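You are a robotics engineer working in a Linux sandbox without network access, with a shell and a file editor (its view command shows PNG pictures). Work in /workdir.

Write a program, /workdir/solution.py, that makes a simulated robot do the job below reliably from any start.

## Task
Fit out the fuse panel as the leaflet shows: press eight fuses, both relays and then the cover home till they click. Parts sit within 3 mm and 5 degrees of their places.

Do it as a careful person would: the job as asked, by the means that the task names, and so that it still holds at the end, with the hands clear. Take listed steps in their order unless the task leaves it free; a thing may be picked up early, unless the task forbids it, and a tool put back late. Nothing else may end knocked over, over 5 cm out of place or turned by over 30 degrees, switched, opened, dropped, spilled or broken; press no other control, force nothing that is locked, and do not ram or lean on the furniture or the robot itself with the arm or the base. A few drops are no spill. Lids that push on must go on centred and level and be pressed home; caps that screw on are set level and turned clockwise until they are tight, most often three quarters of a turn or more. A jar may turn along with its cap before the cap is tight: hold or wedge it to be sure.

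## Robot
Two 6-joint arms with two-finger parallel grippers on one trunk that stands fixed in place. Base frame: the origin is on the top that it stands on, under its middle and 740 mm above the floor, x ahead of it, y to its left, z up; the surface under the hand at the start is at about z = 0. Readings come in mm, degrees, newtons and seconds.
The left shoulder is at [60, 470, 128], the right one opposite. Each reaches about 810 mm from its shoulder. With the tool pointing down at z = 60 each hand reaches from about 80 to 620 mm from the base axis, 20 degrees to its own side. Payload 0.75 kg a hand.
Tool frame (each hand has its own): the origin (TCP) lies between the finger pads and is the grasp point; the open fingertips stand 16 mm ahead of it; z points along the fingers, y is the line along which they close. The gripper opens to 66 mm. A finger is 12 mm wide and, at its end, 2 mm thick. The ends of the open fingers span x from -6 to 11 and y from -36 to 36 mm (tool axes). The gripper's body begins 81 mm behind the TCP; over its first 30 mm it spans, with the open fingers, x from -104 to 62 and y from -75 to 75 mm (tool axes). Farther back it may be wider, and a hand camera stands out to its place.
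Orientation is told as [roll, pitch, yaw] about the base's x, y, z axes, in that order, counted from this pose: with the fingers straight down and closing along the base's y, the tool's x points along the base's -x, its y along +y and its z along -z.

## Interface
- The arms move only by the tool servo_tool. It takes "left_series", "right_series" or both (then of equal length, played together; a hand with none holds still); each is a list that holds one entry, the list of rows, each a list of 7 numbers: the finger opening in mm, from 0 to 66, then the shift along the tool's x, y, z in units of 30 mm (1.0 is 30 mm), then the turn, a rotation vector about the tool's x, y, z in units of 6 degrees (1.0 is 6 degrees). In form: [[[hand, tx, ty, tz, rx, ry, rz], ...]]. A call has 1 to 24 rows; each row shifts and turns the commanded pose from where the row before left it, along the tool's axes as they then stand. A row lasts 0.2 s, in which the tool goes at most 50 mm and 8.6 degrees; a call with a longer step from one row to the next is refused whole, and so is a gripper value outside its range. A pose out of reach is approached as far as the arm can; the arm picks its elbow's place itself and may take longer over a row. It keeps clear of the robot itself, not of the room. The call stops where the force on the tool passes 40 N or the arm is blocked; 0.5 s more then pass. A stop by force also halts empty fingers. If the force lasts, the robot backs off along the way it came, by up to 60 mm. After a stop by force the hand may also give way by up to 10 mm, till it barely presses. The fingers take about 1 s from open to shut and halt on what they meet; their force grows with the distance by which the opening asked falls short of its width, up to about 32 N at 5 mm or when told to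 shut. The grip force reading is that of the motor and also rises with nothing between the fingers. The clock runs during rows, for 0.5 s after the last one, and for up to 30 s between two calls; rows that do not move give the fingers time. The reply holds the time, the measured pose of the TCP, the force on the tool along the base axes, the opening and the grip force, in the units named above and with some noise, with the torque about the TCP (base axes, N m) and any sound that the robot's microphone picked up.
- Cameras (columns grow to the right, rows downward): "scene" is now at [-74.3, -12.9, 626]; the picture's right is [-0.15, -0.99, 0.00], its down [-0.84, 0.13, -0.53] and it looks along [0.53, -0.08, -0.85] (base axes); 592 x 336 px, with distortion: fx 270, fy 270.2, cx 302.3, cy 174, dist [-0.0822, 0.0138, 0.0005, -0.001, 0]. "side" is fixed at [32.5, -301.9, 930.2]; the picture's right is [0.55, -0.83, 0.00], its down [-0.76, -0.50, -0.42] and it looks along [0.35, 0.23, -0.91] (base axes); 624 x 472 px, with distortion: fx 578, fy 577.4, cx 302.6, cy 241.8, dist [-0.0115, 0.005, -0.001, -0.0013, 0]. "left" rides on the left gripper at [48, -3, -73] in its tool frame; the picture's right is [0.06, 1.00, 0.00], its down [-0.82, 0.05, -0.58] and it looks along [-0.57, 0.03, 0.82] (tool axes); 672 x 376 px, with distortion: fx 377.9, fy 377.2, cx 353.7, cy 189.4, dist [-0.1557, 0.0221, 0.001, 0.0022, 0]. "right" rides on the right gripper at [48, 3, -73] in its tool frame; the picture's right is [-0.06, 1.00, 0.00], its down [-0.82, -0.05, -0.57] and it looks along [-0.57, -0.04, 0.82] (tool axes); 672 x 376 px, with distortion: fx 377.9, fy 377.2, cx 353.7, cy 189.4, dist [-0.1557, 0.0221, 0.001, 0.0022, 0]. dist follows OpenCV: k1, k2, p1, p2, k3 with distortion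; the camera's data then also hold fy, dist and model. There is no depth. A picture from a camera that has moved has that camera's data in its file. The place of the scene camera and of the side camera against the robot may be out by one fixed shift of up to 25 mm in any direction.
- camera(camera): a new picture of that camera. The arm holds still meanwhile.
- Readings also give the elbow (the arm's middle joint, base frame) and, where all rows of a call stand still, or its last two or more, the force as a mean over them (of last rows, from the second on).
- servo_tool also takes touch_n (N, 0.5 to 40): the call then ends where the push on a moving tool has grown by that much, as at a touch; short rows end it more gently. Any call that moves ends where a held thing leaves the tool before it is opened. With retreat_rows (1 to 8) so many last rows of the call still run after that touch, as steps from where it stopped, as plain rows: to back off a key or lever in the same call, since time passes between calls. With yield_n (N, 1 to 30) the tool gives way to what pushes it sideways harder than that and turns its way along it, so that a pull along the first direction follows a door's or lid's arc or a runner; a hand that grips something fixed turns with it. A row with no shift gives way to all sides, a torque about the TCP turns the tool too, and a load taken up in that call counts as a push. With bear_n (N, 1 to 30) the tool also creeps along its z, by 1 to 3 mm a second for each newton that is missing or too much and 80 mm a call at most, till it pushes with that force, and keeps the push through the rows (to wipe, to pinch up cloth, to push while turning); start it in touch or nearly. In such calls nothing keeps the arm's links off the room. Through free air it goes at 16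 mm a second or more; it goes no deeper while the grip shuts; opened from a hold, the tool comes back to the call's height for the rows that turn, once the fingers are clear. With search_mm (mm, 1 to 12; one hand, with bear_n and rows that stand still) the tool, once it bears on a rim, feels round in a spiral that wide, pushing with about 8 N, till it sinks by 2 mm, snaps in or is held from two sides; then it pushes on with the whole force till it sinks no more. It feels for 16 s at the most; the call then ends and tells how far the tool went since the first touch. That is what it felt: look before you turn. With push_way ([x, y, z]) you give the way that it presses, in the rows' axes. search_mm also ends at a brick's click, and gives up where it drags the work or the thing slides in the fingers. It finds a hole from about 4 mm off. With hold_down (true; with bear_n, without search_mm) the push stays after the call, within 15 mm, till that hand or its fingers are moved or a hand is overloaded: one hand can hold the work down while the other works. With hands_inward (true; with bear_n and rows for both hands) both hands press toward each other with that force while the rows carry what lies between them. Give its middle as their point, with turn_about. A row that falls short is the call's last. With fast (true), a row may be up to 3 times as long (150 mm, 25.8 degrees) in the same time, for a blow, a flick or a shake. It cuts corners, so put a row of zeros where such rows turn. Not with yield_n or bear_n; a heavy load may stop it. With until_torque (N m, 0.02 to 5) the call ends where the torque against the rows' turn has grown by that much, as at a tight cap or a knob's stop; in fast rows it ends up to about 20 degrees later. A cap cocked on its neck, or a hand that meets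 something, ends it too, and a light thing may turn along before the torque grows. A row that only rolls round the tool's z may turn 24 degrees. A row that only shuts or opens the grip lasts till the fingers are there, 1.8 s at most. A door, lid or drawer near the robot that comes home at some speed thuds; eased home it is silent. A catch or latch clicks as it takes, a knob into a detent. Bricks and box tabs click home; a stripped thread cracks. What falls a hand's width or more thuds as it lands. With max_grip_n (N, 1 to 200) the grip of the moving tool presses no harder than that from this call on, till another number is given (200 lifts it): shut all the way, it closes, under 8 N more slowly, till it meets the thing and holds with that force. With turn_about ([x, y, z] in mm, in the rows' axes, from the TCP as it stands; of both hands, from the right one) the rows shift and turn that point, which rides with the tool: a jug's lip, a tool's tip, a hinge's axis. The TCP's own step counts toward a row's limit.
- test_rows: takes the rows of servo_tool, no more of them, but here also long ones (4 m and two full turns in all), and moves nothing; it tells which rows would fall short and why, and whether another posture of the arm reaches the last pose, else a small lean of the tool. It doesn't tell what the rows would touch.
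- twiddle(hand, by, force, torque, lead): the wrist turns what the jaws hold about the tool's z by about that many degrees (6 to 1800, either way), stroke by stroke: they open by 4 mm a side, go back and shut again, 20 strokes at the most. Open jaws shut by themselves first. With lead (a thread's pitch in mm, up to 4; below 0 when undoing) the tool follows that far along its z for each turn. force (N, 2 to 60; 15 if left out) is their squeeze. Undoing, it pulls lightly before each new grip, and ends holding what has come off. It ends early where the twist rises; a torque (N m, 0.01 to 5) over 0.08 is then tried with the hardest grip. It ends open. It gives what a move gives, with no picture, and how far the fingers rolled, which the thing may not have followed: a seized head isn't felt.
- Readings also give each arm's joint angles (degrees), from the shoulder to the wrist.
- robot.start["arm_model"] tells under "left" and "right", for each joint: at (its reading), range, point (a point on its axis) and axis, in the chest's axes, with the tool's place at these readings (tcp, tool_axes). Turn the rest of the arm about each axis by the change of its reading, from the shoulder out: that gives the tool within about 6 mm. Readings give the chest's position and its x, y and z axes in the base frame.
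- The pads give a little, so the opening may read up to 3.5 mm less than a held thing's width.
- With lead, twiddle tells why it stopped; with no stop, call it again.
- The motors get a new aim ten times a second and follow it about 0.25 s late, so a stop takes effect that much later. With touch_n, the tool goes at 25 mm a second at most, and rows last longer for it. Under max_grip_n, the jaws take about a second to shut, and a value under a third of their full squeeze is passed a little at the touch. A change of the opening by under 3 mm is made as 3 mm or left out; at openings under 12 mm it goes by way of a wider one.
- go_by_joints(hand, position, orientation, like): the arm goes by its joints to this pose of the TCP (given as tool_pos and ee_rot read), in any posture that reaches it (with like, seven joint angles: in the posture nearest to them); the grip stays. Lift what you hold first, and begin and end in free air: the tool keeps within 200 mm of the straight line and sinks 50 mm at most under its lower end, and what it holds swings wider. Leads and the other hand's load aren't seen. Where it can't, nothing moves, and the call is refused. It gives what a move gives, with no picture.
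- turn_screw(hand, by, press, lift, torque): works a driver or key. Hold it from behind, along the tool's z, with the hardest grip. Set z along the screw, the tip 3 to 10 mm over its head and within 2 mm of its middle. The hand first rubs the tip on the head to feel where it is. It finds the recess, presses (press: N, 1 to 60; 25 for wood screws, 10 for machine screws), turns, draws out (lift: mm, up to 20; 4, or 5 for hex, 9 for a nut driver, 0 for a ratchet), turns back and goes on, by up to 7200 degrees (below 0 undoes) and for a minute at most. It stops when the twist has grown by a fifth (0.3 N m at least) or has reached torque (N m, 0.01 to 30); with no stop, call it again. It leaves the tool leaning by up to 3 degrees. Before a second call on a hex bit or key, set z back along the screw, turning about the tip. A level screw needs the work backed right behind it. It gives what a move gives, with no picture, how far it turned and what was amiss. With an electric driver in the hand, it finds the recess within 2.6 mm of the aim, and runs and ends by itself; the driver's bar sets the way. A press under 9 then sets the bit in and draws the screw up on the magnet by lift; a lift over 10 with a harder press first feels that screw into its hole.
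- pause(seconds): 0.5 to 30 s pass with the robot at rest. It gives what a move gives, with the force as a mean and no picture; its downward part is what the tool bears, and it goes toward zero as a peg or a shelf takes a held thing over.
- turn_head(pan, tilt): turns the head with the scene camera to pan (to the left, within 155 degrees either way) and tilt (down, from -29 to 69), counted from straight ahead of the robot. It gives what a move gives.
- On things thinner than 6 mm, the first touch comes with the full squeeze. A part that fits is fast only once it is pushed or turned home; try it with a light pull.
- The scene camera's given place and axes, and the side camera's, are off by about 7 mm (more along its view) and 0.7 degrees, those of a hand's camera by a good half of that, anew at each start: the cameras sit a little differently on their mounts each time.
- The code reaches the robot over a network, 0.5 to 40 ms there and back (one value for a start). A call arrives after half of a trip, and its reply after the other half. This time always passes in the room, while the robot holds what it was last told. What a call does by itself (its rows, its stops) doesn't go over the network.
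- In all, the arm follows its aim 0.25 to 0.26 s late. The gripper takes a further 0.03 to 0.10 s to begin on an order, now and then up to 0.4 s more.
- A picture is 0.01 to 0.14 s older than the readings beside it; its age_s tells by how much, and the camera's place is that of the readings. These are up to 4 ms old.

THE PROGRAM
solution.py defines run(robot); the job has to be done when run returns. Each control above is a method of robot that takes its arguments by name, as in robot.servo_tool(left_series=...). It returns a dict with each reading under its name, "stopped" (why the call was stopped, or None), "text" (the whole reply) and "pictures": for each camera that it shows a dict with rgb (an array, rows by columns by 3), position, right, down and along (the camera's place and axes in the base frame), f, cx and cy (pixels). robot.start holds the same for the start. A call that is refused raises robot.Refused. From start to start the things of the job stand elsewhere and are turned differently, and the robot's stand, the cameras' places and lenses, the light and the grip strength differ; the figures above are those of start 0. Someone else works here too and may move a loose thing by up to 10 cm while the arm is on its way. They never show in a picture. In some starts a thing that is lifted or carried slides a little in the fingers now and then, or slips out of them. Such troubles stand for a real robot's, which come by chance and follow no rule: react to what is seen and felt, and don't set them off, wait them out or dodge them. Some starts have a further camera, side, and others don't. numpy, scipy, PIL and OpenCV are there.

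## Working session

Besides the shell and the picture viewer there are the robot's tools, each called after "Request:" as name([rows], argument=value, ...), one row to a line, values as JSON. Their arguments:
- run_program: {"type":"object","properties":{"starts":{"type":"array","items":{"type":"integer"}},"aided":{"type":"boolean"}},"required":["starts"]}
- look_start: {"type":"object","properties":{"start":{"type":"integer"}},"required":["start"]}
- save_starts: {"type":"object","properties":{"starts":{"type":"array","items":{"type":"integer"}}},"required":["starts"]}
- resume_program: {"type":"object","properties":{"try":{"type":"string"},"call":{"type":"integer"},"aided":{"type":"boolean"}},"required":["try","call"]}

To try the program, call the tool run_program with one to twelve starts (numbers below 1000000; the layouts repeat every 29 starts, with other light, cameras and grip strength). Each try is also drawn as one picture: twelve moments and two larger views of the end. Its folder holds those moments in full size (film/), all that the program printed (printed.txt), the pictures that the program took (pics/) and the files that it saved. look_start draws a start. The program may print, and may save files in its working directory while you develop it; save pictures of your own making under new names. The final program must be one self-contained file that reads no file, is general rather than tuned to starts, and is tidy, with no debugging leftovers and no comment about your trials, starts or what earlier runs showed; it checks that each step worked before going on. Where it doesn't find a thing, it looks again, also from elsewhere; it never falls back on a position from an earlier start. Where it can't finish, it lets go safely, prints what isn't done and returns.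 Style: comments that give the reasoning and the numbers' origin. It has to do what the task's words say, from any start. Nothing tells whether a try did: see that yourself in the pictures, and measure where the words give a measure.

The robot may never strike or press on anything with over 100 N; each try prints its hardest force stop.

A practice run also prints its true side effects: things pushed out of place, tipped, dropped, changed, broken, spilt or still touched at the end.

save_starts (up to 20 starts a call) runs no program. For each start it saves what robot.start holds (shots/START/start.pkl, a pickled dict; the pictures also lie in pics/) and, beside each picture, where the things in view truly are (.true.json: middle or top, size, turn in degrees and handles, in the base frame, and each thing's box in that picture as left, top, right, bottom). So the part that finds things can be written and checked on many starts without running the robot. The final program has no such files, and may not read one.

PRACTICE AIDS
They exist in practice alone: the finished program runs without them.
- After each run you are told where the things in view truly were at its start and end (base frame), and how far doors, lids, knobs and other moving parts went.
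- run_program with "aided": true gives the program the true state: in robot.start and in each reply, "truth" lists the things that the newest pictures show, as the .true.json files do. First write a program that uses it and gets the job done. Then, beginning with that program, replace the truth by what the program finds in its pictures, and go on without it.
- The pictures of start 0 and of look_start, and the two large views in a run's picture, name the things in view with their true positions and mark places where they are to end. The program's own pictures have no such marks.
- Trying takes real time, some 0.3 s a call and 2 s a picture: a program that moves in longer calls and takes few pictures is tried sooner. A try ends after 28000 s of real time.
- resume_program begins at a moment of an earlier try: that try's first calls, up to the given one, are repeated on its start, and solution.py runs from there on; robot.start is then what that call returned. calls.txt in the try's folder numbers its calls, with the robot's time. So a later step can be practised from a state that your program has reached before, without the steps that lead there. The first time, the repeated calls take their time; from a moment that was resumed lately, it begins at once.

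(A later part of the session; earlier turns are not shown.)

```bash
cd /workdir && cat src/j_parts.py src/k_locate.py src/l_fixtures.py src/m_survey.py
```

```text
# ---------------------------------------------------------------- telling the parts apart

# Against the table's grey: the span of hues in degrees, and the least chroma. Glare adds white,
# which leaves the hue as it is. Wood has the hue of orange, but under half its chroma.
COLOURS = {"red": (-15, 9, 0.25), "brown": (9, 25, 0.13), "orange": (25, 41, 0.44), "yellow": (41, 65, 0.3),
           "green": (105, 165, 0.18), "blue": (-165, -118, 0.25)}


def hue_and_chroma(tone):
    red, green, blue = np.moveaxis(tone, -1, 0)
    return np.arctan2(0.866 * (green - blue), red - (green + blue) / 2) / DEG, np.ptp(tone, axis=-1)


def layers_of(name, view, label=False):
    """What fit_outline needs to find a part's edges: its own hue, or for a relay its darkness."""
    if name == "relay":
        grey = view.tone.mean(2)
        return [(view, 1.1 - grey, 0.05, RELAY.solids)] + [(view, grey, 0.05, RELAY_LABEL)] * int(label)
    own = np.mean(COLOURS[name][:2]) * DEG
    return [(view, view.tone @ np.float32(np.cos(own - vec(0, 120, 240) * DEG)), 0.04, FUSE.solids)]


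def painted(view, blocks, grow):
    """A mask of the pixels that show some blocks, each made larger by `grow`."""
    mask = np.zeros(view.clear.shape, np.uint8)
    for p, box in blocks:
        points = apply(p, skin(np.array(box) + vec(-grow, grow), 25))
        local = apply(inv(view.pose), points)
        points = points[local[:, 2] > 0.45 * norm(local)]
        if len(points) > 2:
            cv2.fillConvexPoly(mask, cv2.convexHull(view.project(points).round().astype(np.int32)), 1)
    return mask > 0


class Blob:
    """A patch of a part's colour: where its line of sight comes to rest, and how large it is there."""

    def __init__(self, name, view, contour, room):
        self.name, self.view = name, view
        self.rim = cv2.convexHull(contour)[:, 0]
        self.rays = view.rays(self.rim)[:, :2].astype(np.float32)
        moments = cv2.moments(self.rays * 1000)
        self.ray = view.pose[:3, :3] @ vec(moments["m10"] / moments["m00"], moments["m01"] / moments["m00"], 1000) / 1000
        half = shape_of(name).half[2]
        # It lies on the highest top that is under its line of sight.
        self.level = max(level for level in LEVELS if level <= room.top_under(self.at(level + half)))
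        self.point = self.at(self.level + half)

    def at(self, height):
        eye = self.view.pose[:3, 3]
        return eye + self.ray * (height - eye[2]) / min(self.ray[2], -0.05)

    def sides(self, point):
        """Its least and greatest side in mm, if it were at that point."""
        return np.sort(cv2.minAreaRect(self.rays * 1000)[1]) / 1000 * apply(inv(self.view.pose), point)[2]


def blobs_in(view, room):
    """All patches that may be a loose part, and the dark bars that may be the cover's handle."""
    scale = view.focal[0] / view.pose[2, 3]  # pixels to the mm
    hue, chroma = hue_and_chroma(cv2.GaussianBlur(view.tone, (0, 0), 0.7))
    masks = [(name, (hue > low) & (hue <= high) & (chroma > least), chroma + 0.05) for name, (low, high, least) in COLOURS.items()]
    grey = cv2.blur(view.tone.max(2), (2, 2))
    table = np.where(painted(view, room.tops(), 2.5) | (view.clear < 1), np.float32(1), grey)
    ground = np.minimum(cv2.morphologyEx(table, cv2.MORPH_CLOSE, np.ones((int(45 * scale),) * 2)), 1.1)  # wipes out a relay
    # A relay in the board's shadow only stands out at a darker level.
    masks += [("relay", (table < share * ground) & (chroma < 0.13), 1 / (grey + 0.02)) for share in 0.66 * 0.88 ** np.arange(9)]
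    inside = cv2.erode(view.clear, np.ones((5, 5)), borderValue=0)
    blobs = []
    for name, mask, strength in masks:
        size = int((3 if name == "relay" else 1.2) * scale + 2) | 1
        mask = cv2.morphologyEx(np.uint8(mask), cv2.MORPH_OPEN, np.ones((size, size)))
        for contour in cv2.findContours(mask, cv2.RETR_EXTERNAL, cv2.CHAIN_APPROX_NONE)[0]:
            rim = np.float32(contour[:, 0])
            if cv2.contourArea(contour) < 25 or read_at(inside, rim[None]).mean() < 0.85:
                continue
            outward = (rim - rim.mean(0)) / (norm(rim - rim.mean(0))[:, None] + 1e-6)
            inner, outer, beyond = (np.log(read_at(strength, (rim + way * outward)[None]) + 1e-3) for way in (-2, 2.5, 7))
            blob = Blob(name, view, contour, room)
            blob.sharp = np.median(inner - outer - np.clip(outer - beyond, 0, 0.15)) > 0.3  # unlike a shadow
            short, long = blob.sides(blob.point)
            if name == "relay" and blob.sharp and abs(blob.sides(blob.at(HANDLE_TOP))[1] - 48) < 9 and 7 < short < 30:
                blob.name, blob.point = "cover", blob.at(HANDLE_TOP - 3)
            elif not ((12 < short < 34 and 18 < long < 40) if name == "relay" else (blob.sharp and 2.5 < short < 20 and 11 < long < 26)):
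                continue
            if (within(blob.point, TABLE.mean(0)[:2], np.ptp(TABLE, axis=0)[:2] / 2 + 40)
                    and not hidden(view.pose[:3, 3], blob.point[None], room.surroundings())[0]
                    and all(other.name != blob.name or norm(other.point - blob.point) > 10 or blob.sharp > other.sharp for other in blobs)):
                blobs.append(blob)
    return blobs

# ---------------------------------------------------------------- how a part lies

# Heading, pitch and roll in degrees: a part rests on one of its faces, or leans about one of its edges.
RESTING = [(heading, *tip) for heading in range(0, 180, 3) for tip in ((0, 0), (90, 0), (0, 90))]
LEANING = [(heading, *tip) for heading in range(0, 180, 5) for angle in (-65, -52, -40, -28, -16, 16, 28, 40, 52, 65)
           for tip in ((angle, 0), (0, angle))]


def match_turns(name, view, centre, axes):
    """Slide the outline of the part's body, turned in each of many ways, over the picture's edges.

    Returns for each turn how well it fits at best (0 to 1), and the pixel of its middle there.
    """
    half, reach = shape_of(name).half, 60 + int(20 * view.focal[0] / norm(centre - view.pose[:3, 3]))
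    middle = view.project(centre).round()
    window = middle + grid((-reach, reach), (-reach, reach), 1, 0)[..., :2]
    _, image, floor, _ = layers_of(name, view)[0]
    patch = read_at(image, window)
    if name == "relay":  # in the shade its edges are faint, but as large a share of the light
        patch = -0.5 * np.log(np.maximum(1.1 - patch, 0.02))
    slope = -np.stack(np.gradient(cv2.GaussianBlur(patch, (0, 0), 0.9) - cv2.GaussianBlur(patch, (0, 0), 3)), -1)
    ways = np.arange(24) * 15 * DEG
    facing = np.maximum(slope @ np.array([np.cos(ways), np.sin(ways)]) / (norm(slope)[..., None] + 1e-9), 0) ** 6
    maps = np.moveaxis(facing, -1, 0) * norm(slope) / (norm(slope) + 0.15 * floor) * read_at(view.clear, window)
    either = maps + np.roll(maps, 12, axis=0)  # edges between faces, and a relay's against deep shade, go either way
    maps = np.float32([np.maximum(maps, either * (0.7 if name == "relay" else 0)), either]).ravel()

    # A box shows six edges between a face that is seen and one that is not, and three between seen faces.
    seen = np.sign((view.pose[:3, 3] - centre) @ axes + 1e-9) * half
    ends = np.array([[seen * np.roll((end, *sides), k) for end in (-1, 1)] for sides in ((1, -1), (-1, 1), (1, 1)) for k in range(3)])
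    ends = view.project(centre + np.einsum("nij,eknj->neki", axes, ends)) - middle
    along = ends[:, :, 1] - ends[:, :, 0]
    normal = along[..., ::-1] * vec(1, -1)
    normal *= np.sign((normal * ends.sum(2)).sum(-1))[..., None]
    which = np.round(np.arctan2(normal[..., 1], normal[..., 0]) / (15 * DEG)).astype(int) % 24 + np.repeat((0, 0, 24), 3)
    points = (ends[:, :, :1] + along[:, :, None] * np.linspace(0.1, 0.9, 6)[:, None]).round().astype(int) + reach
    size = 2 * reach + 1
    index = (which[..., None] * size + points[..., 0]) * size + points[..., 1]
    slides = grid((-15, 15), (-15, 15), 1, 0)[..., :2].reshape(-1, 2).astype(int)
    lengths = norm(along) * np.repeat((1, 1, 0.4), 3)
    weights = np.repeat(lengths / lengths.sum(1, keepdims=True) / 6, 6, axis=1)
    scores = np.array([weight @ maps[rows.reshape(-1, 1) + slides @ (size, 1)] for weight, rows in zip(weights, index)])
    return scores.max(1), view.project(centre) + slides[scores.argmax(1)]


def pin_contrast(shape, view, p):
    """How clearly two bright or dark pins, with a gap between, stand out of the part's foot."""
    middle, half, height = shape.pins
    side = np.sign(apply(inv(p), view.pose[:3, 3])[2])
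    along = np.linspace(shape.body[0, 1] + 2, shape.whole[0, 1] - 1.2, 5)
    strips = apply(p, [[(x, y, side * height) for x in along] for y in (-middle - half - 1.6, -middle, 0, middle, middle + half + 1.6)])
    if not view.shows(view.project(strips.reshape(-1, 3))).all():
        return 0.0
    level = view.sample(view.tone, strips).mean(1)
    steps = level[[1, 1, 3, 3]] - level[[0, 2, 2, 4]]
    typical = steps.mean(0)
    return max(np.sort(steps @ typical)[:2].mean() / (norm(typical) * np.sqrt(3) + 1e-6), 0) / level.mean()


def turned_round(shape, p):
    """The same body with its head where its foot was."""
    return p @ pose(rot(Z * np.pi), 2 * shape.middle)


def locate(name, sights, level, props):
    """A part's pose from close sights (view, rough middle), lying on that level among `props`.

    Returns the pose, how well its outline fits, and by how much the pins favour this way round.
    """
    shape, rough = shape_of(name), sights[0][1]
    turns = RESTING + LEANING * bool(distances(rough[None], props)[0] < shape.whole[0, 1] * 0.7 + 4)
    axes = Rotation.from_euler("ZYX", turns, degrees=True).as_matrix()
    matches = [match_turns(name, *sight, axes) for sight in sights]
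    fit = np.mean([scores for scores, _ in matches], axis=0)
    merit = fit + 0.04 * (axes[:, 2, 2] > 0.999)  # nearly all parts lie flat
    options = []
    for _ in range(10):
        k = merit.argmax()
        height = level + np.abs(axes[k, 2]) @ shape.half
        # The views disagree by a mm or two; the steeper ones depend less on the height.
        points = np.array([view.hit(pixels[k], height) for (view, _), (_, pixels) in zip(sights, matches)])
        middle = np.average(points, axis=0, weights=[view.pose[2, 2] ** 8 + 1e-9 for view, _ in sights])
        p = pose(axes[k], middle - axes[k] @ shape.middle)
        for way in (p, turned_round(shape, p)):
            pins = sum(pin_contrast(shape, view, shifted(way, point - middle)) for (view, _), point in zip(sights, points))
            # It can be neither inside the table or a prop, nor lean on thin air.
            body = apply(way, shape.points)
            apart = distances(body, props).min()
            odd = max(level - body[:, 2].min() - 1, -apart - 1.5, (apart - 2.5) * (k >= len(RESTING)), 0)
            options.append((merit[k] + 0.3 * min(pins, 0.35) - 0.06 * min(odd, 3), way, fit[k], pins))
        merit[np.abs((axes * axes[k]).sum(1)).min(1) > np.cos(14 * DEG)] = -1
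    _, best, quality, pins = max(options, key=lambda option: option[0])
    rival = max([0] + [other for _, p, fits, other in options if p[:3, 0] @ best[:3, 0] < 0.3 and fits > quality - 0.15])
    return best if best[2, 2] >= 0 else best @ pose(rot(X * np.pi)), quality, pins - rival

# ---------------------------------------------------------------- the holder and the leaflet

# The holder's two rows of slots, five for fuses and one for a relay: middles and half sizes.
SLOTS = [((x, y), (3, 10)) for x in (-92, -56, -20, 16, 52) for y in (-21, 21)] + [((94, y), (7, 9)) for y in (-21, 21)]

# The leaflet's drawing "from above" is a dark rectangle on the white card.
DRAWING = apply(LEAFLET_FACE, corners_of(((0, 0), (-193.7, -56.2), (26, 110.5))))


def find_holder(views, room):
    """Lay all pictures flat at the height of its top, and slide a drawing of its slots over them."""
    def best_fit(frame, spans, step, yaws):
        half = np.full(2, 120.0) if np.ptp(yaws) > 1 else vec(120, 50)
        area = apply(frame, grid(*(spans + np.c_[-half, half]), step, HOLDER[2][1]))
        ink, count = 0, 1e-3
        for view in views:
            light = view.sample(cv2.GaussianBlur(view.rgb.mean(2), (0, 0), 0.7), area) + 8
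            usable = view.sample(view.clear * ~painted(view, room.tops()[:3], 5), area) > 0.99
            light[~usable] = 8
            ground = cv2.morphologyEx(light, cv2.MORPH_CLOSE, np.ones((int(22 / step) | 1,) * 2))
            ink, count = ink + np.clip(np.log(ground / light), 0, 0.6) * usable, count + usable
        stencil, fits = grid(*np.c_[-half, half], step, 0), []
        for yaw in yaws:
            drawing = np.float32(np.any([within(stencil @ rot(Z * yaw), *slot) for slot in SLOTS], axis=0))
            scores = cv2.matchTemplate(np.float32(ink / count), cv2.GaussianBlur(drawing, (0, 0), 1.5 / step), cv2.TM_CCOEFF_NORMED)
            place = spans[:, 0] + step * np.array(np.unravel_index(scores.argmax(), scores.shape))
            fits.append((scores.max(), frame @ flat_pose(*place, yaw)))
        return max(fits, key=lambda fit: fit[0])

    score, rough = best_fit(np.eye(4), np.c_[TABLE.min(0), TABLE.max(0)][:2], 2.5, np.arange(-90, 90, 2.5) * DEG)
    fits = [best_fit(rough @ flat_pose(0, 0, turn), np.tile((-14, 14), (2, 1)), 0.7, np.arange(-3, 3.1, 0.4) * DEG)
            for turn in (0, np.pi)]
    score, found = max(fits, key=lambda fit: fit[0])
    return found if score > 0.4 else None


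def find_leaflet(views, guess):
    """The pose of the leaflet's foot, from its drawing; None if that is not seen near the guess."""
    layers = [(view, 1 - view.rgb[..., 2] / np.percentile(view.rgb[view.clear > 0][:, 2], 85), 0.1, [DRAWING]) for view in views]
    ring = np.array([DRAWING.mean(0) + share * (corner + way * (other - corner) - DRAWING.mean(0)) for share in (0.85, 1.15)
                     for corner, other in zip(DRAWING[[0, 1, 3, 2]], DRAWING[[1, 3, 2, 0]]) for way in np.arange(0, 1, 0.1)])
    shifts = grid((-80, 80), (-80, 80), 4, 0).reshape(-1, 1, 3)
    scores = sum((view.sample(dark * view.clear, apply(guess, ring + shifts))
                  - 0.35 * view.sample(view.clear, apply(guess, ring + shifts))) @ np.repeat((1, -1), 40) for view, dark, *_ in layers)
    start = nudged(guess, np.r_[shifts[scores.argmax(), 0], 0, 0, 0])
    found, shares = fit_outline(layers, start, vec(10, 10, 0.5, 0.2 * DEG, 0.2 * DEG, 8 * DEG), (14, 10, 6, 3))
    return flat_pose(*found[:2, 3], yaw_of(found)) if max(shares) > 0.3 else None


def fit_cover(view, prior, doubt, walls=True):
    """Fit the cover by its dark handle and by its walls, which are a little darker than the table.

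    Returns the pose and the shares of the handle's and of the walls' outline that were found.
    """
    dark = 1.3 - cv2.GaussianBlur(view.tone.mean(2), (0, 0), 0.7)
    layers = [(view, dark, 0.05, [corners_of(COVER_HANDLE)]), (view, dark, 0.025, [corners_of(COVER)])]
    return fit_outline(layers[:1 + walls], prior, doubt, (10, 7, 4, 2))


def locate_cover(blob):
    """The cover's pose from a view of its handle, and how well the walls bear it out."""
    rim = blob.view.hit(blob.rim, HANDLE_TOP - 3)[:, :2]
    middle, (length, width), angle = cv2.minAreaRect(np.float32(rim))
    doubt = vec(4, 4, 0.5, 0.2 * DEG, 0.2 * DEG, 8 * DEG)
    rough, _ = fit_cover(blob.view, flat_pose(*middle, (angle + 90 * (width > length)) * DEG), doubt, walls=False)
    found, shares = fit_cover(blob.view, rough, doubt)
    return flat_pose(*found[:2, 3], yaw_of(found)), min(shares)

# ---------------------------------------------------------------- looking over the table

def sweep(arms, room, spots, distance):
    """Yield pictures, each of as many unseen spots as may be, till all in reach have been seen."""
    unseen = np.ones(len(spots), bool)
    targets = np.unique((spots / 90).round() * 90, axis=0)
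    for arm in arms:
        blank = arm.framed(arm.robot.start["pictures"][arm.side], OPEN)
        margin = int(2 * 14 * blank.focal[0] / distance)  # so that a part on the spot shows whole
        blank.clear = cv2.erode(blank.clear, np.ones((margin, margin)), borderValue=0)
        hands, shown = [], []
        for target in targets:
            for hand in vantages(arm, room, target, distance, (35, 15), 30):
                camera = hand @ inv(arm.tips)
                sight = spots - camera[:3, 3]
                seen = unseen & blank.shows(blank.project(spots, camera)) & (sight[:, 2] < -0.7 * norm(sight))
                seen[seen] = ~hidden(camera[:3, 3], spots[seen], room.fixtures())
                hands.append(hand)
                shown.append(seen)
        joints = np.array([arm.joints_for(hand) for hand in hands])
        while hands:
            gains = (np.array(shown) & unseen).sum(1)
            if gains.max() < max(3, 0.03 * unseen.sum()):
                break
            park_others(arms, arm, room)
            choice = (gains / (2 + np.abs(joints - arm.q).max(1))).argmax()
            unseen &= ~shown[choice]
            yield look_from(arm, room, hands[choice])


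def park_others(arms, arm, room):
    for other in arms:
        if other is not arm:
            park(other, room)


def nearest_first(arms, point):
    return sorted(arms, key=lambda arm: norm(apply(arm.base, arm.chain.shoulder) - point))


def close_look(arms, room, point, distance, unlike=()):
    """A view of a point by whichever arm gets there; None if neither does."""
    for arm in nearest_first(arms, point):
        park_others(arms, arm, room)
        view = watch(arm, room, point, distance, unlike)
        if view:
            return view
    return None


def blob_near(view, room, name, point, reach):
    blobs = [blob for blob in blobs_in(view, room) if blob.name == name and norm(blob.point - point) < reach]
    return min(blobs, key=lambda blob: norm(blob.point - point), default=None)


def examine(arms, room, name, point, level, view=None):
    """Measure the part that seems to lie there, from up to three sides; None if it is no such part.

    A close view that is already at hand may be enough, if it leaves no doubt.
    """
    sights, enough = [], 1 if view else 2
    while len(sights) < 3:
        view = view or close_look(arms, room, point, 175, [seen for seen, _ in sights])
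        if view is None:
            return None
        blob = blob_near(view, room, name, point, 10 if sights else 22)
        sights.append((view, blob.point if blob else point))
        found, quality, pins = locate(name, sights, level, room.tops())
        dbg('  examine', name, len(sights), blob is not None, apply(found, shape_of(name).middle), found[2, :3], round(quality, 2), round(pins, 2))  #D
        if quality < 0.3 and len(sights) > 2 - enough:
            return None
        point, view = apply(found, shape_of(name).middle) if quality > 0.3 else point, None
        if len(sights) >= enough and quality > 0.6 - 0.05 * len(sights) and pins > 0.12 / len(sights):
            break
    return Part(name, found) if quality > 0.4 else None


def examine_cover(arms, room, point):
    views = []
    for distance in (260, 300):
        view = close_look(arms, room, point, distance, views)
        blob = view and blob_near(view, room, "cover", point, 25)
        if blob:
            found, share = locate_cover(blob)
            dbg('  cover', found[:2, 3], yaw_of(found) / DEG, share)  #D
            if share > 0.3:
                return found
        views += [view] if view else []
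    return None


def candidates_in(views, room):
    """Patches that may be something that is lacking: the cover's handle first, then the likeliest."""
    rated = []
    for blob in (blob for view in views for blob in blobs_in(view, room) if room.lacks(blob.name)):
        if blob.name == "cover":
            rated.append((blob, locate_cover(blob)[1] - 0.2))
        else:
            _, quality, pins = locate(blob.name, [(blob.view, blob.point)], blob.level, room.tops())
            rated.append((blob, quality + min(pins, 0.3) + 0.1 * blob.sharp - 0.45))

    def promise(candidate):
        blob, merit = candidate
        alike = [m for other, m in rated if other.name == blob.name and norm(other.point - blob.point) < 15]
        dud = any(norm(blob.point - place) < 15 for place in room.duds)
        return blob.name == "cover", not dud, np.mean(alike) * min(len(alike), 3) ** 0.5 + 0.01 * merit

    return [blob for blob, merit in sorted(rated, key=promise, reverse=True) if merit > -0.1]


def search(arms, room, middle, radius, distance):
    """Look over the table round a point for all that is lacking, and put what is found in the room."""
    spots = TABLE[norm((TABLE - middle)[:, :2]) < radius]
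    spots = spots + np.outer([room.top_under(spot) + 4 for spot in spots], Z)
    spots = spots[distances(spots, room.surroundings()) > 3]
    if room.lacks("cover"):
        spots = np.vstack([spots, spots[::3] * vec(1, 1, 0) + Z * HANDLE_TOP])
    views = list(sweep(arms, room, spots, distance))
    dbg('search', middle, radius, len(views))  #D
    if room.holder is None:
        room.holder = find_holder(views, room)
        dbg('holder', None if room.holder is None else room.holder[:2, 3])  #D
    tried = [(part.name, part.middle) for part in room.parts]
    for blob in candidates_in(views, room):
        if not room.lacks(blob.name) or any(name == blob.name and norm(blob.point - place) < 14 for name, place in tried):
            continue
        if blob.name == "cover":
            room.cover = found = examine_cover(arms, room, blob.point)
        elif room.cover is not None and hidden(blob.view.pose[:3, 3], blob.point[None], [(room.cover, COVER_HANDLE)])[0]:
            continue
        else:
            found = examine(arms, room, blob.name, blob.point, blob.level)
            if found and all(norm(found.middle - part.middle) > 4 for part in room.parts):
                room.parts.append(found)
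                tried.append((found.name, found.middle))
        tried.append((blob.name, blob.point))
        if found is None:
            room.duds.append(blob.point)
```

```bash
cd /workdir && cat src/n_choose.py src/o_handle.py src/p_cover.py
```

```text
# ---------------------------------------------------------------- choosing grips

def fittings(arms, shape, seat):
    """The arms that can stand a part in that seat, each with its grip; the one with more play first.

    A steeper grip keeps the waist off its stop; beyond 50 degrees the camera would touch the table.
    """
    ways = []
    for arm in arms:
        options = []
        for tilt in vec(45, 47.5, 50) * DEG:
            grip = upright_grip(shape, tilt)
            margin = min(arm.chain.margin(arm.joints_for(shifted(seat @ grip, Z * up))) for up in (0, 40))
            options.append((min(margin, 5 * DEG) - 0.1 * tilt, margin, arm, grip))
        ways.append(max(options, key=lambda option: option[0]))
    return [(arm, grip) for _, margin, arm, grip in sorted(ways, key=lambda way: -way[0]) if margin > 1.5 * DEG]


def lies_ready(arm, room, part, grip):
    """Whether the part lies flat and free, so that the arm can take it the way it must be held."""
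    flat = part.pose[2, 2] > 0.995 and distances(apply(part.pose, part.shape.points) + Z * 5, room.blocks(part)).min() > 4
    return flat and takeable(arm, room, part, part.pose, grip, 3 * DEG)


def plan_fetch(arms, room, part, goals):
    """The surest way to pinch a part and lay it in one of some poses: (arm, hand, opening, hand at the goal)."""
    for hand, gap, held in fetch_grips(part):
        for arm in arms:
            if room.allows(arm, hand, gap, part):
                for lying in goals:
                    put = laid_down(part.shape, hand, held, lying)
                    if room.allows(arm, put, gap, part):
                        return arm, hand, gap, put
    return None


def plan_drag(arms, room, part):
    """A way to draw a part out of a corner under the shut fingertips: (arm, hand, shift)."""
    points, blocks = apply(part.pose, part.shape.points), room.blocks(part)
    on_top = part.middle + Z * (part.shape.half / (np.abs(part.pose[2, :3]) + 1e-6)).min()
    shifts = [rot(Z * way) @ X * length for way in np.arange(0, 360, 15) * DEG for length in (20, 35, 50)]
    now = distances(points + Z, blocks).min()
    shifts = [shift for shift in shifts
              if all(distances(points + Z + shift * share, blocks).min() > min(now, 2) - 0.7 for share in np.arange(0.1, 1.05, 0.1))]
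    gain = [min(distances((on_top + shift + 10 * Z)[None], blocks)[0], 35) - 0.05 * norm(shift) for shift in shifts]
    for k in np.argsort(gain)[::-1][:12]:
        for slant in vec(0, 12, 24) * DEG:
            for way in np.arange(0, 360, 45 if slant else 360) * DEG:
                for yaw in np.arange(0, 360, 30) * DEG:
                    axes = rot(rot(Z * way) @ X * slant) @ pointing_down(yaw)
                    hand = pose(axes, on_top + Z * TIP_HALF * abs(axes[2, 0]))
                    for arm in arms:
                        if all(room.allows(arm, shifted(hand, shifts[k] * share), 0, part) for share in (0, 1, 0.5)):
                            return arm, hand, shifts[k]
    return None


COVER_SEATS = [flat_pose(0, 0, way * 90 * DEG, 28) for way in (-1, 1)]  # round the plate, on the tier
COVER_GAP = 36.0


def plan_cover(arms, room, start, goals):
    """The most upright grip across the handle that gets the cover to one of some poses: (arm, grip, goal)."""
    for lean in vec(0, 12, -12, 24, 35, -24, 45) * DEG:
        for yaw in (0, np.pi):
            grip = pose(pointing_down(yaw, lean), Z * (COVER[2][1] + 2.5 + TIP_HALF * abs(np.sin(lean))))
            for arm in arms:
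                if room.allows(arm, start @ grip, COVER_GAP, COVER):
                    for goal in goals:
                        if room.allows(arm, goal @ grip, COVER_GAP, COVER):
                            return arm, grip, goal
    return None

# ---------------------------------------------------------------- handling a part

# How far a part may be from where it is expected: shifts and turns along the room's or the hand's axes.
LYING = vec(4, 4, 1.0, 0.5 * DEG, 0.5 * DEG, 5 * DEG)
IN_HAND = vec(2, 0.7, 2, 1.5 * DEG, 5 * DEG, 1.5 * DEG)


class Missing(Setback):
    """The thing is not where it was, or not as it was: it has to be looked for."""


def refit(part, view, axes, doubt, reaches=(16, 12, 6, 3, 2)):
    """Correct a part's pose by its outline, with `doubt` along some axes; false if it does not fit."""
    frame = pose(axes, part.middle)
    local = inv(frame) @ part.pose
    sight = part.middle - view.pose[:3, 3]
    layers = layers_of(part.name, view, label=sight @ part.pose[:3, 0] > 0.7 * norm(sight))
    layers = [(*layer, [apply(local, solid) for solid in solids]) for *layer, solids in layers]
    found, shares = fit_outline(layers, frame, doubt, reaches)
    dbg('  refit', TAG[0], np.round(shares, 2), difference(frame, found) / np.repeat((1, DEG), 3)); note(part=found @ local, name=part.name)  #D
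    if max(shares) > 0.45:
        part.pose = found @ local
    return max(shares) > 0.45


def come_down_on(arm, room, part, grip, gap, height):
    """Look once more from `height` over the part, then sink the open fingers round it."""
    travel(arm, room, shifted(part.pose @ grip, Z * height), gap)
    level = part.pose[2, 3]
    if not refit(part, arm.look(), np.eye(3), LYING):
        raise Missing("the part is no longer there")
    part.pose[2, 3] = level
    arm.sink(part.pose @ grip)
    dbg('  sunk', arm.hand[:3, 3] - (part.pose @ grip)[:3, 3], arm.force)  #D
    if arm.hand[2, 3] > (part.pose @ grip)[2, 3] + 3:
        raise Missing("the fingers landed on something")


def grasp(arm, thing, p, points):
    arm.rest(1, 0)
    dbg('  gap', arm.gap)  #D
    if arm.gap < 1.5:
        raise Missing("the fingers shut on nothing")
    arm.held, arm.in_hand = thing, inv(arm.hand) @ p
    arm.load = apply(arm.in_hand, points)


def let_go(arm, gap, rise):
    arm.held, arm.load = None, np.zeros((0, 3))
    arm.rest(1, gap)
    arm.shift(Z * rise)


def look_again(arms, arm, room, part, point):
    """Measure how a part has come to lie, beginning with the view from where the hand is."""
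    part.pose = shifted(part.pose, point - part.middle)
    found = examine(arms, room, part.name, point, room.top_under(point), arm.look())
    if found is None:
        raise Missing("the part is not where it was left")
    part.pose = found.pose


def lay_down(arms, arm, room, put, gap):
    part = arm.held
    travel(arm, room, shifted(put, Z * 12))
    arm.sink(put, 1.5)
    point = apply(arm.hand, arm.load.mean(0)) * vec(1, 1, 0) + Z * part.shape.half[2]
    let_go(arm, gap, 65)
    look_again(arms, arm, room, part, point)


def drag(arms, room, part, arm, hand, shift):
    """The pads grip better than the table does, so a part follows the tips that press on it."""
    park_others(arms, arm, room)
    TAG[0] = 'drag'  #D
    come_down_on(arm, room, part, inv(part.pose) @ shifted(hand, -Z), 0, 45)
    arm.play([arm.aim + arm.yielding(-6 * Z, part.middle)])
    dbg('  drag', arm.hand[:3, 3] - hand[:3, 3], arm.force); arm.look()  #D
    arm.shift(shift, pace=4)
    dbg('  drag', arm.hand[:3, 3] - hand[:3, 3], arm.force); arm.look()  #D
    arm.shift(Z * 70)
    arm.rest(1, OPEN)
    look_again(arms, arm, room, part, part.middle + shift)


def fetch(arms, room, part, arm, hand, gap, put):
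    """Pinch a part as it lies, and lay it where it can be taken properly."""
    park_others(arms, arm, room)
    TAG[0] = 'pick'  #D
    come_down_on(arm, room, part, inv(part.pose) @ hand, gap, 45)
    grasp(arm, part, part.pose, corners_of(part.shape.whole))
    TAG[0] = 'put'  #D
    lay_down(arms, arm, room, put, gap)


def take(arm, room, part, grip):
    """Take a lying part by the sides of its head, and measure how it sits in the fingers."""
    TAG[0] = 'take'  #D
    come_down_on(arm, room, part, grip, part.shape.take_gap, 22)
    TAG[0] = 't0'; refit(Part(part.name, part.pose), arm.look(), np.eye(3), LYING)  #D
    lying = inv(arm.hand) @ part.pose
    grasp(arm, part, part.pose, corners_of(part.shape.whole))
    if abs(arm.gap - 2 * part.shape.half[1] + 1) > 2:
        raise Setback("the part lies askew in the fingers")
    # The fingers have centred the part and turned it square.
    squared = pose(grip[:3, :3].T, lying[:3, 3] * vec(1, 0, 1))
    arm.shift(Z * 50)
    TAG[0] = 'lift'  #D
    part.pose = arm.hand @ squared
    if not refit(part, arm.look(), arm.hand[:3, :3], IN_HAND, (12, 8, 4, 2)):
        raise Setback("the part does not sit in the fingers as it should")
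    arm.in_hand = inv(arm.hand) @ part.pose
    dbg('  grip', grip[:3, 3], inv(arm.in_hand)[:3, 3])  #D


def still_sits(arm, part, view):
    """Whether the held part shows where it was after it had been taken."""
    hand = view.pose @ arm.tips
    expected = part.pose = hand @ arm.in_hand
    fits = refit(part, view, hand[:3, :3], IN_HAND, (4, 3, 2))
    dbg('  sits', fits, part.middle - apply(expected, part.shape.middle))  #D
    return fits and norm((part.middle - apply(expected, part.shape.middle))[:2]) < 1.2


def fix_by_words(arm):
    """Take a picture over the panel and let its words put the last touch to the arm's model."""
    view = arm.look()
    before = view.pose
    agree = fit_camera(view, (1.5, 0.4 * DEG), (False, False))
    if agree < 2:
        view.pose = before
        agree = fit_camera(view, (4, 1.0 * DEG), (True, True, False, False))
    dbg('  fix', agree, difference(before @ arm.tips, view.pose @ arm.tips) / np.repeat((1, DEG), 3)); note(fitted=view.pose)  #D
    if agree < 2:
        view.pose = before
    arm.trim = view.pose @ inv(before) @ arm.trim
    return view


def press(arm, point, most):
    """Push straight down at a point, 3 N harder each time, till something clicks; then ease off."""
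    start, spring, clicks = arm.aim, arm.yielding(-Z, point), arm.clicks
    for force in range(3, most + 1, 3):
        arm.play([start + spring * force])
        dbg('  press', force, arm.hand[:3, 3], arm.force, arm.gap)  #D
        if arm.clicks > clicks or norm(arm.force) > 33:  # the robot stops by itself at 40 N
            break
    arm.play([start])
    return arm.clicks > clicks


def insert(arm, room, part, seat):
    """Stand the held part in its socket and press it. Returns whether it clicked.

    If the pins do not find their slots, the part is still in the hand and a Setback is raised.
    """
    grip = inv(arm.in_hand)
    entry = PLATE_TOP + part.shape.whole[0, 1] - part.shape.seated  # this high over its seat the pins meet the plate
    TAG[0] = 'ins'  #D
    # Over the far row the fingers hide most of the words, so the first look is from between the rows.
    lookout = shifted(seat @ grip, vec(min(-seat[0, 3], 0), 0, entry + 14))
    travel(arm, room, shifted(lookout, Z * 8))
    arm.sink(lookout, 1.5)
    fix_by_words(arm)
    clicks = arm.clicks
    for attempt in range(3):
        arm.sink(shifted(seat @ grip, Z * (entry + 4)))
        if not still_sits(arm, part, fix_by_words(arm)):
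            raise Setback("the part has slid in the fingers")
        for height in np.arange(entry, -1, -2):
            arm.steer(shifted(seat @ grip, Z * height))
            proud = (arm.hand @ inv(grip))[2, 3] - part.shape.seated
            dbg('  down', round(height, 1), (arm.hand @ inv(grip) @ pose(place=X * part.shape.whole[0, 1]))[:2, 3] - seat[:2, 3], round(proud, 1), arm.force)  #D
            if proud - height > 2.5:
                break
        # Pins that have missed stand on a ledge 2.7 mm under the plate's top.
        if arm.clicks > clicks or proud < entry - 4.2:
            return arm.clicks > clicks or press(arm, seat[:3, 3], 24)
        if press(arm, seat[:3, 3], 12):
            return True
        if (arm.hand @ inv(grip))[2, 3] - part.shape.seated < entry - 4.2:
            return press(arm, seat[:3, 3], 24)
        dbg('  MISSED', attempt); arm.look()  #D
        arm.shift(Z * 25)
    raise Setback("the pins do not find their slots")


def poke(arms, room, part):
    """Press a part that stands in its socket home with the shut fingertips. Returns whether it clicked."""
    top = part.pose[:3, 3]
    TAG[0] = 'poke'  #D
    for lean, yaw, arm in ((lean, yaw, arm) for lean in (0, 12, 24) for yaw in (90, -90) for arm in arms):
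        axes = pointing_down(yaw * DEG, lean * DEG)  # the tips' edge lies along the part's head
        hand = pose(axes, top + Z * (4 + TIP_HALF * np.sin(lean * DEG)))
        if room.allows(arm, hand, 0, part):
            park_others(arms, arm, room)
            travel(arm, room, shifted(hand, Z * 20), 0)
            arm.sink(shifted(hand, Z * 8))
            fix_by_words(arm)
            clicks = arm.clicks
            arm.sink(shifted(hand, -Z * 3))
            clicked = arm.clicks > clicks or press(arm, top, 27)
            arm.shift(Z * 45)
            arm.trim = np.eye(4)
            return clicked
    return False

# ---------------------------------------------------------------- the cover

COVER_SKIN = skin(COVER, 25)


def take_cover(arms, arm, room, grip):
    """Take the cover by its handle. Returns the grip as it has turned out."""
    park_others(arms, arm, room)
    TAG[0] = 'cover'  #D
    for height in (60, 12):
        if height == 60:
            travel(arm, room, shifted(room.cover @ grip, Z * height), OPEN)
        else:
            arm.sink(shifted(room.cover @ grip, Z * height))
        found, shares = fit_cover(arm.look(), room.cover, vec(4, 4, 2, 0.3 * DEG, 0.3 * DEG, 2 * DEG))
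        dbg('  cover fit', np.round(shares, 2), difference(room.cover, found) / np.repeat((1, DEG), 3)); note(cover=found)  #D
        if shares[0] < 0.4:
            raise Missing("the cover is no longer there")
        room.cover = flat_pose(*found[:2, 3], yaw_of(found), found[2, 3])
    arm.rest(1, COVER_GAP)
    arm.sink(room.cover @ grip)
    dbg('  sunk', arm.hand[:3, 3] - (room.cover @ grip)[:3, 3], arm.force)  #D
    grasp(arm, COVER, room.cover, COVER_SKIN)
    grip = inv(room.cover) @ arm.hand
    arm.shift(Z * 30)
    found, shares = fit_cover(arm.look(), arm.hand @ inv(grip), vec(2, 2, 1.5, 1.5 * DEG, 3 * DEG, 2 * DEG))
    dbg('  cover held', np.round(shares, 2), difference(arm.hand @ inv(grip), found) / np.repeat((1, DEG), 3)); note(cover=found)  #D
    if shares[0] < 0.4:
        raise Setback("the cover does not hang in the fingers as it should")
    return inv(found) @ arm.hand


def fit_on(arm, room, grip, seat):
    """Lower the held cover round the plate and press it. Returns whether it clicked."""
    TAG[0] = 'fit'  #D
    entry = PLATE_TOP - seat[2, 3]
    travel(arm, room, shifted(seat @ grip, Z * (entry + 40)))
    clicks = arm.clicks
    for height in (entry + 28, entry + 10, entry + 3):  # the relays stand 21 mm over the plate
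        arm.sink(shifted(seat @ grip, Z * height))
        view = fix_by_words(arm)
        found, shares = fit_cover(view, arm.hand @ inv(grip), vec(2, 0.3, 1, 0.3 * DEG, 2 * DEG, 0.2 * DEG), walls=False)  #D
        dbg('  cover held', np.round(shares, 2), difference(arm.hand @ inv(grip), found) / np.repeat((1, DEG), 3)); note(cover=arm.hand @ inv(grip))  #D
    for height in np.arange(entry, -1, -2):
        arm.steer(shifted(seat @ grip, Z * height))
        proud = (arm.hand @ inv(grip))[2, 3] - seat[2, 3]
        dbg('  down', height, difference(seat, arm.hand @ inv(grip)) / np.repeat((1, DEG), 3), arm.force)  #D
        if proud - height > 2.5:
            break
    clicked = arm.clicks > clicks or press(arm, apply(seat, Z * COVER[2][1]), 30)
    arm.look(); note(cover=arm.hand @ inv(grip))  #D
    return clicked
```

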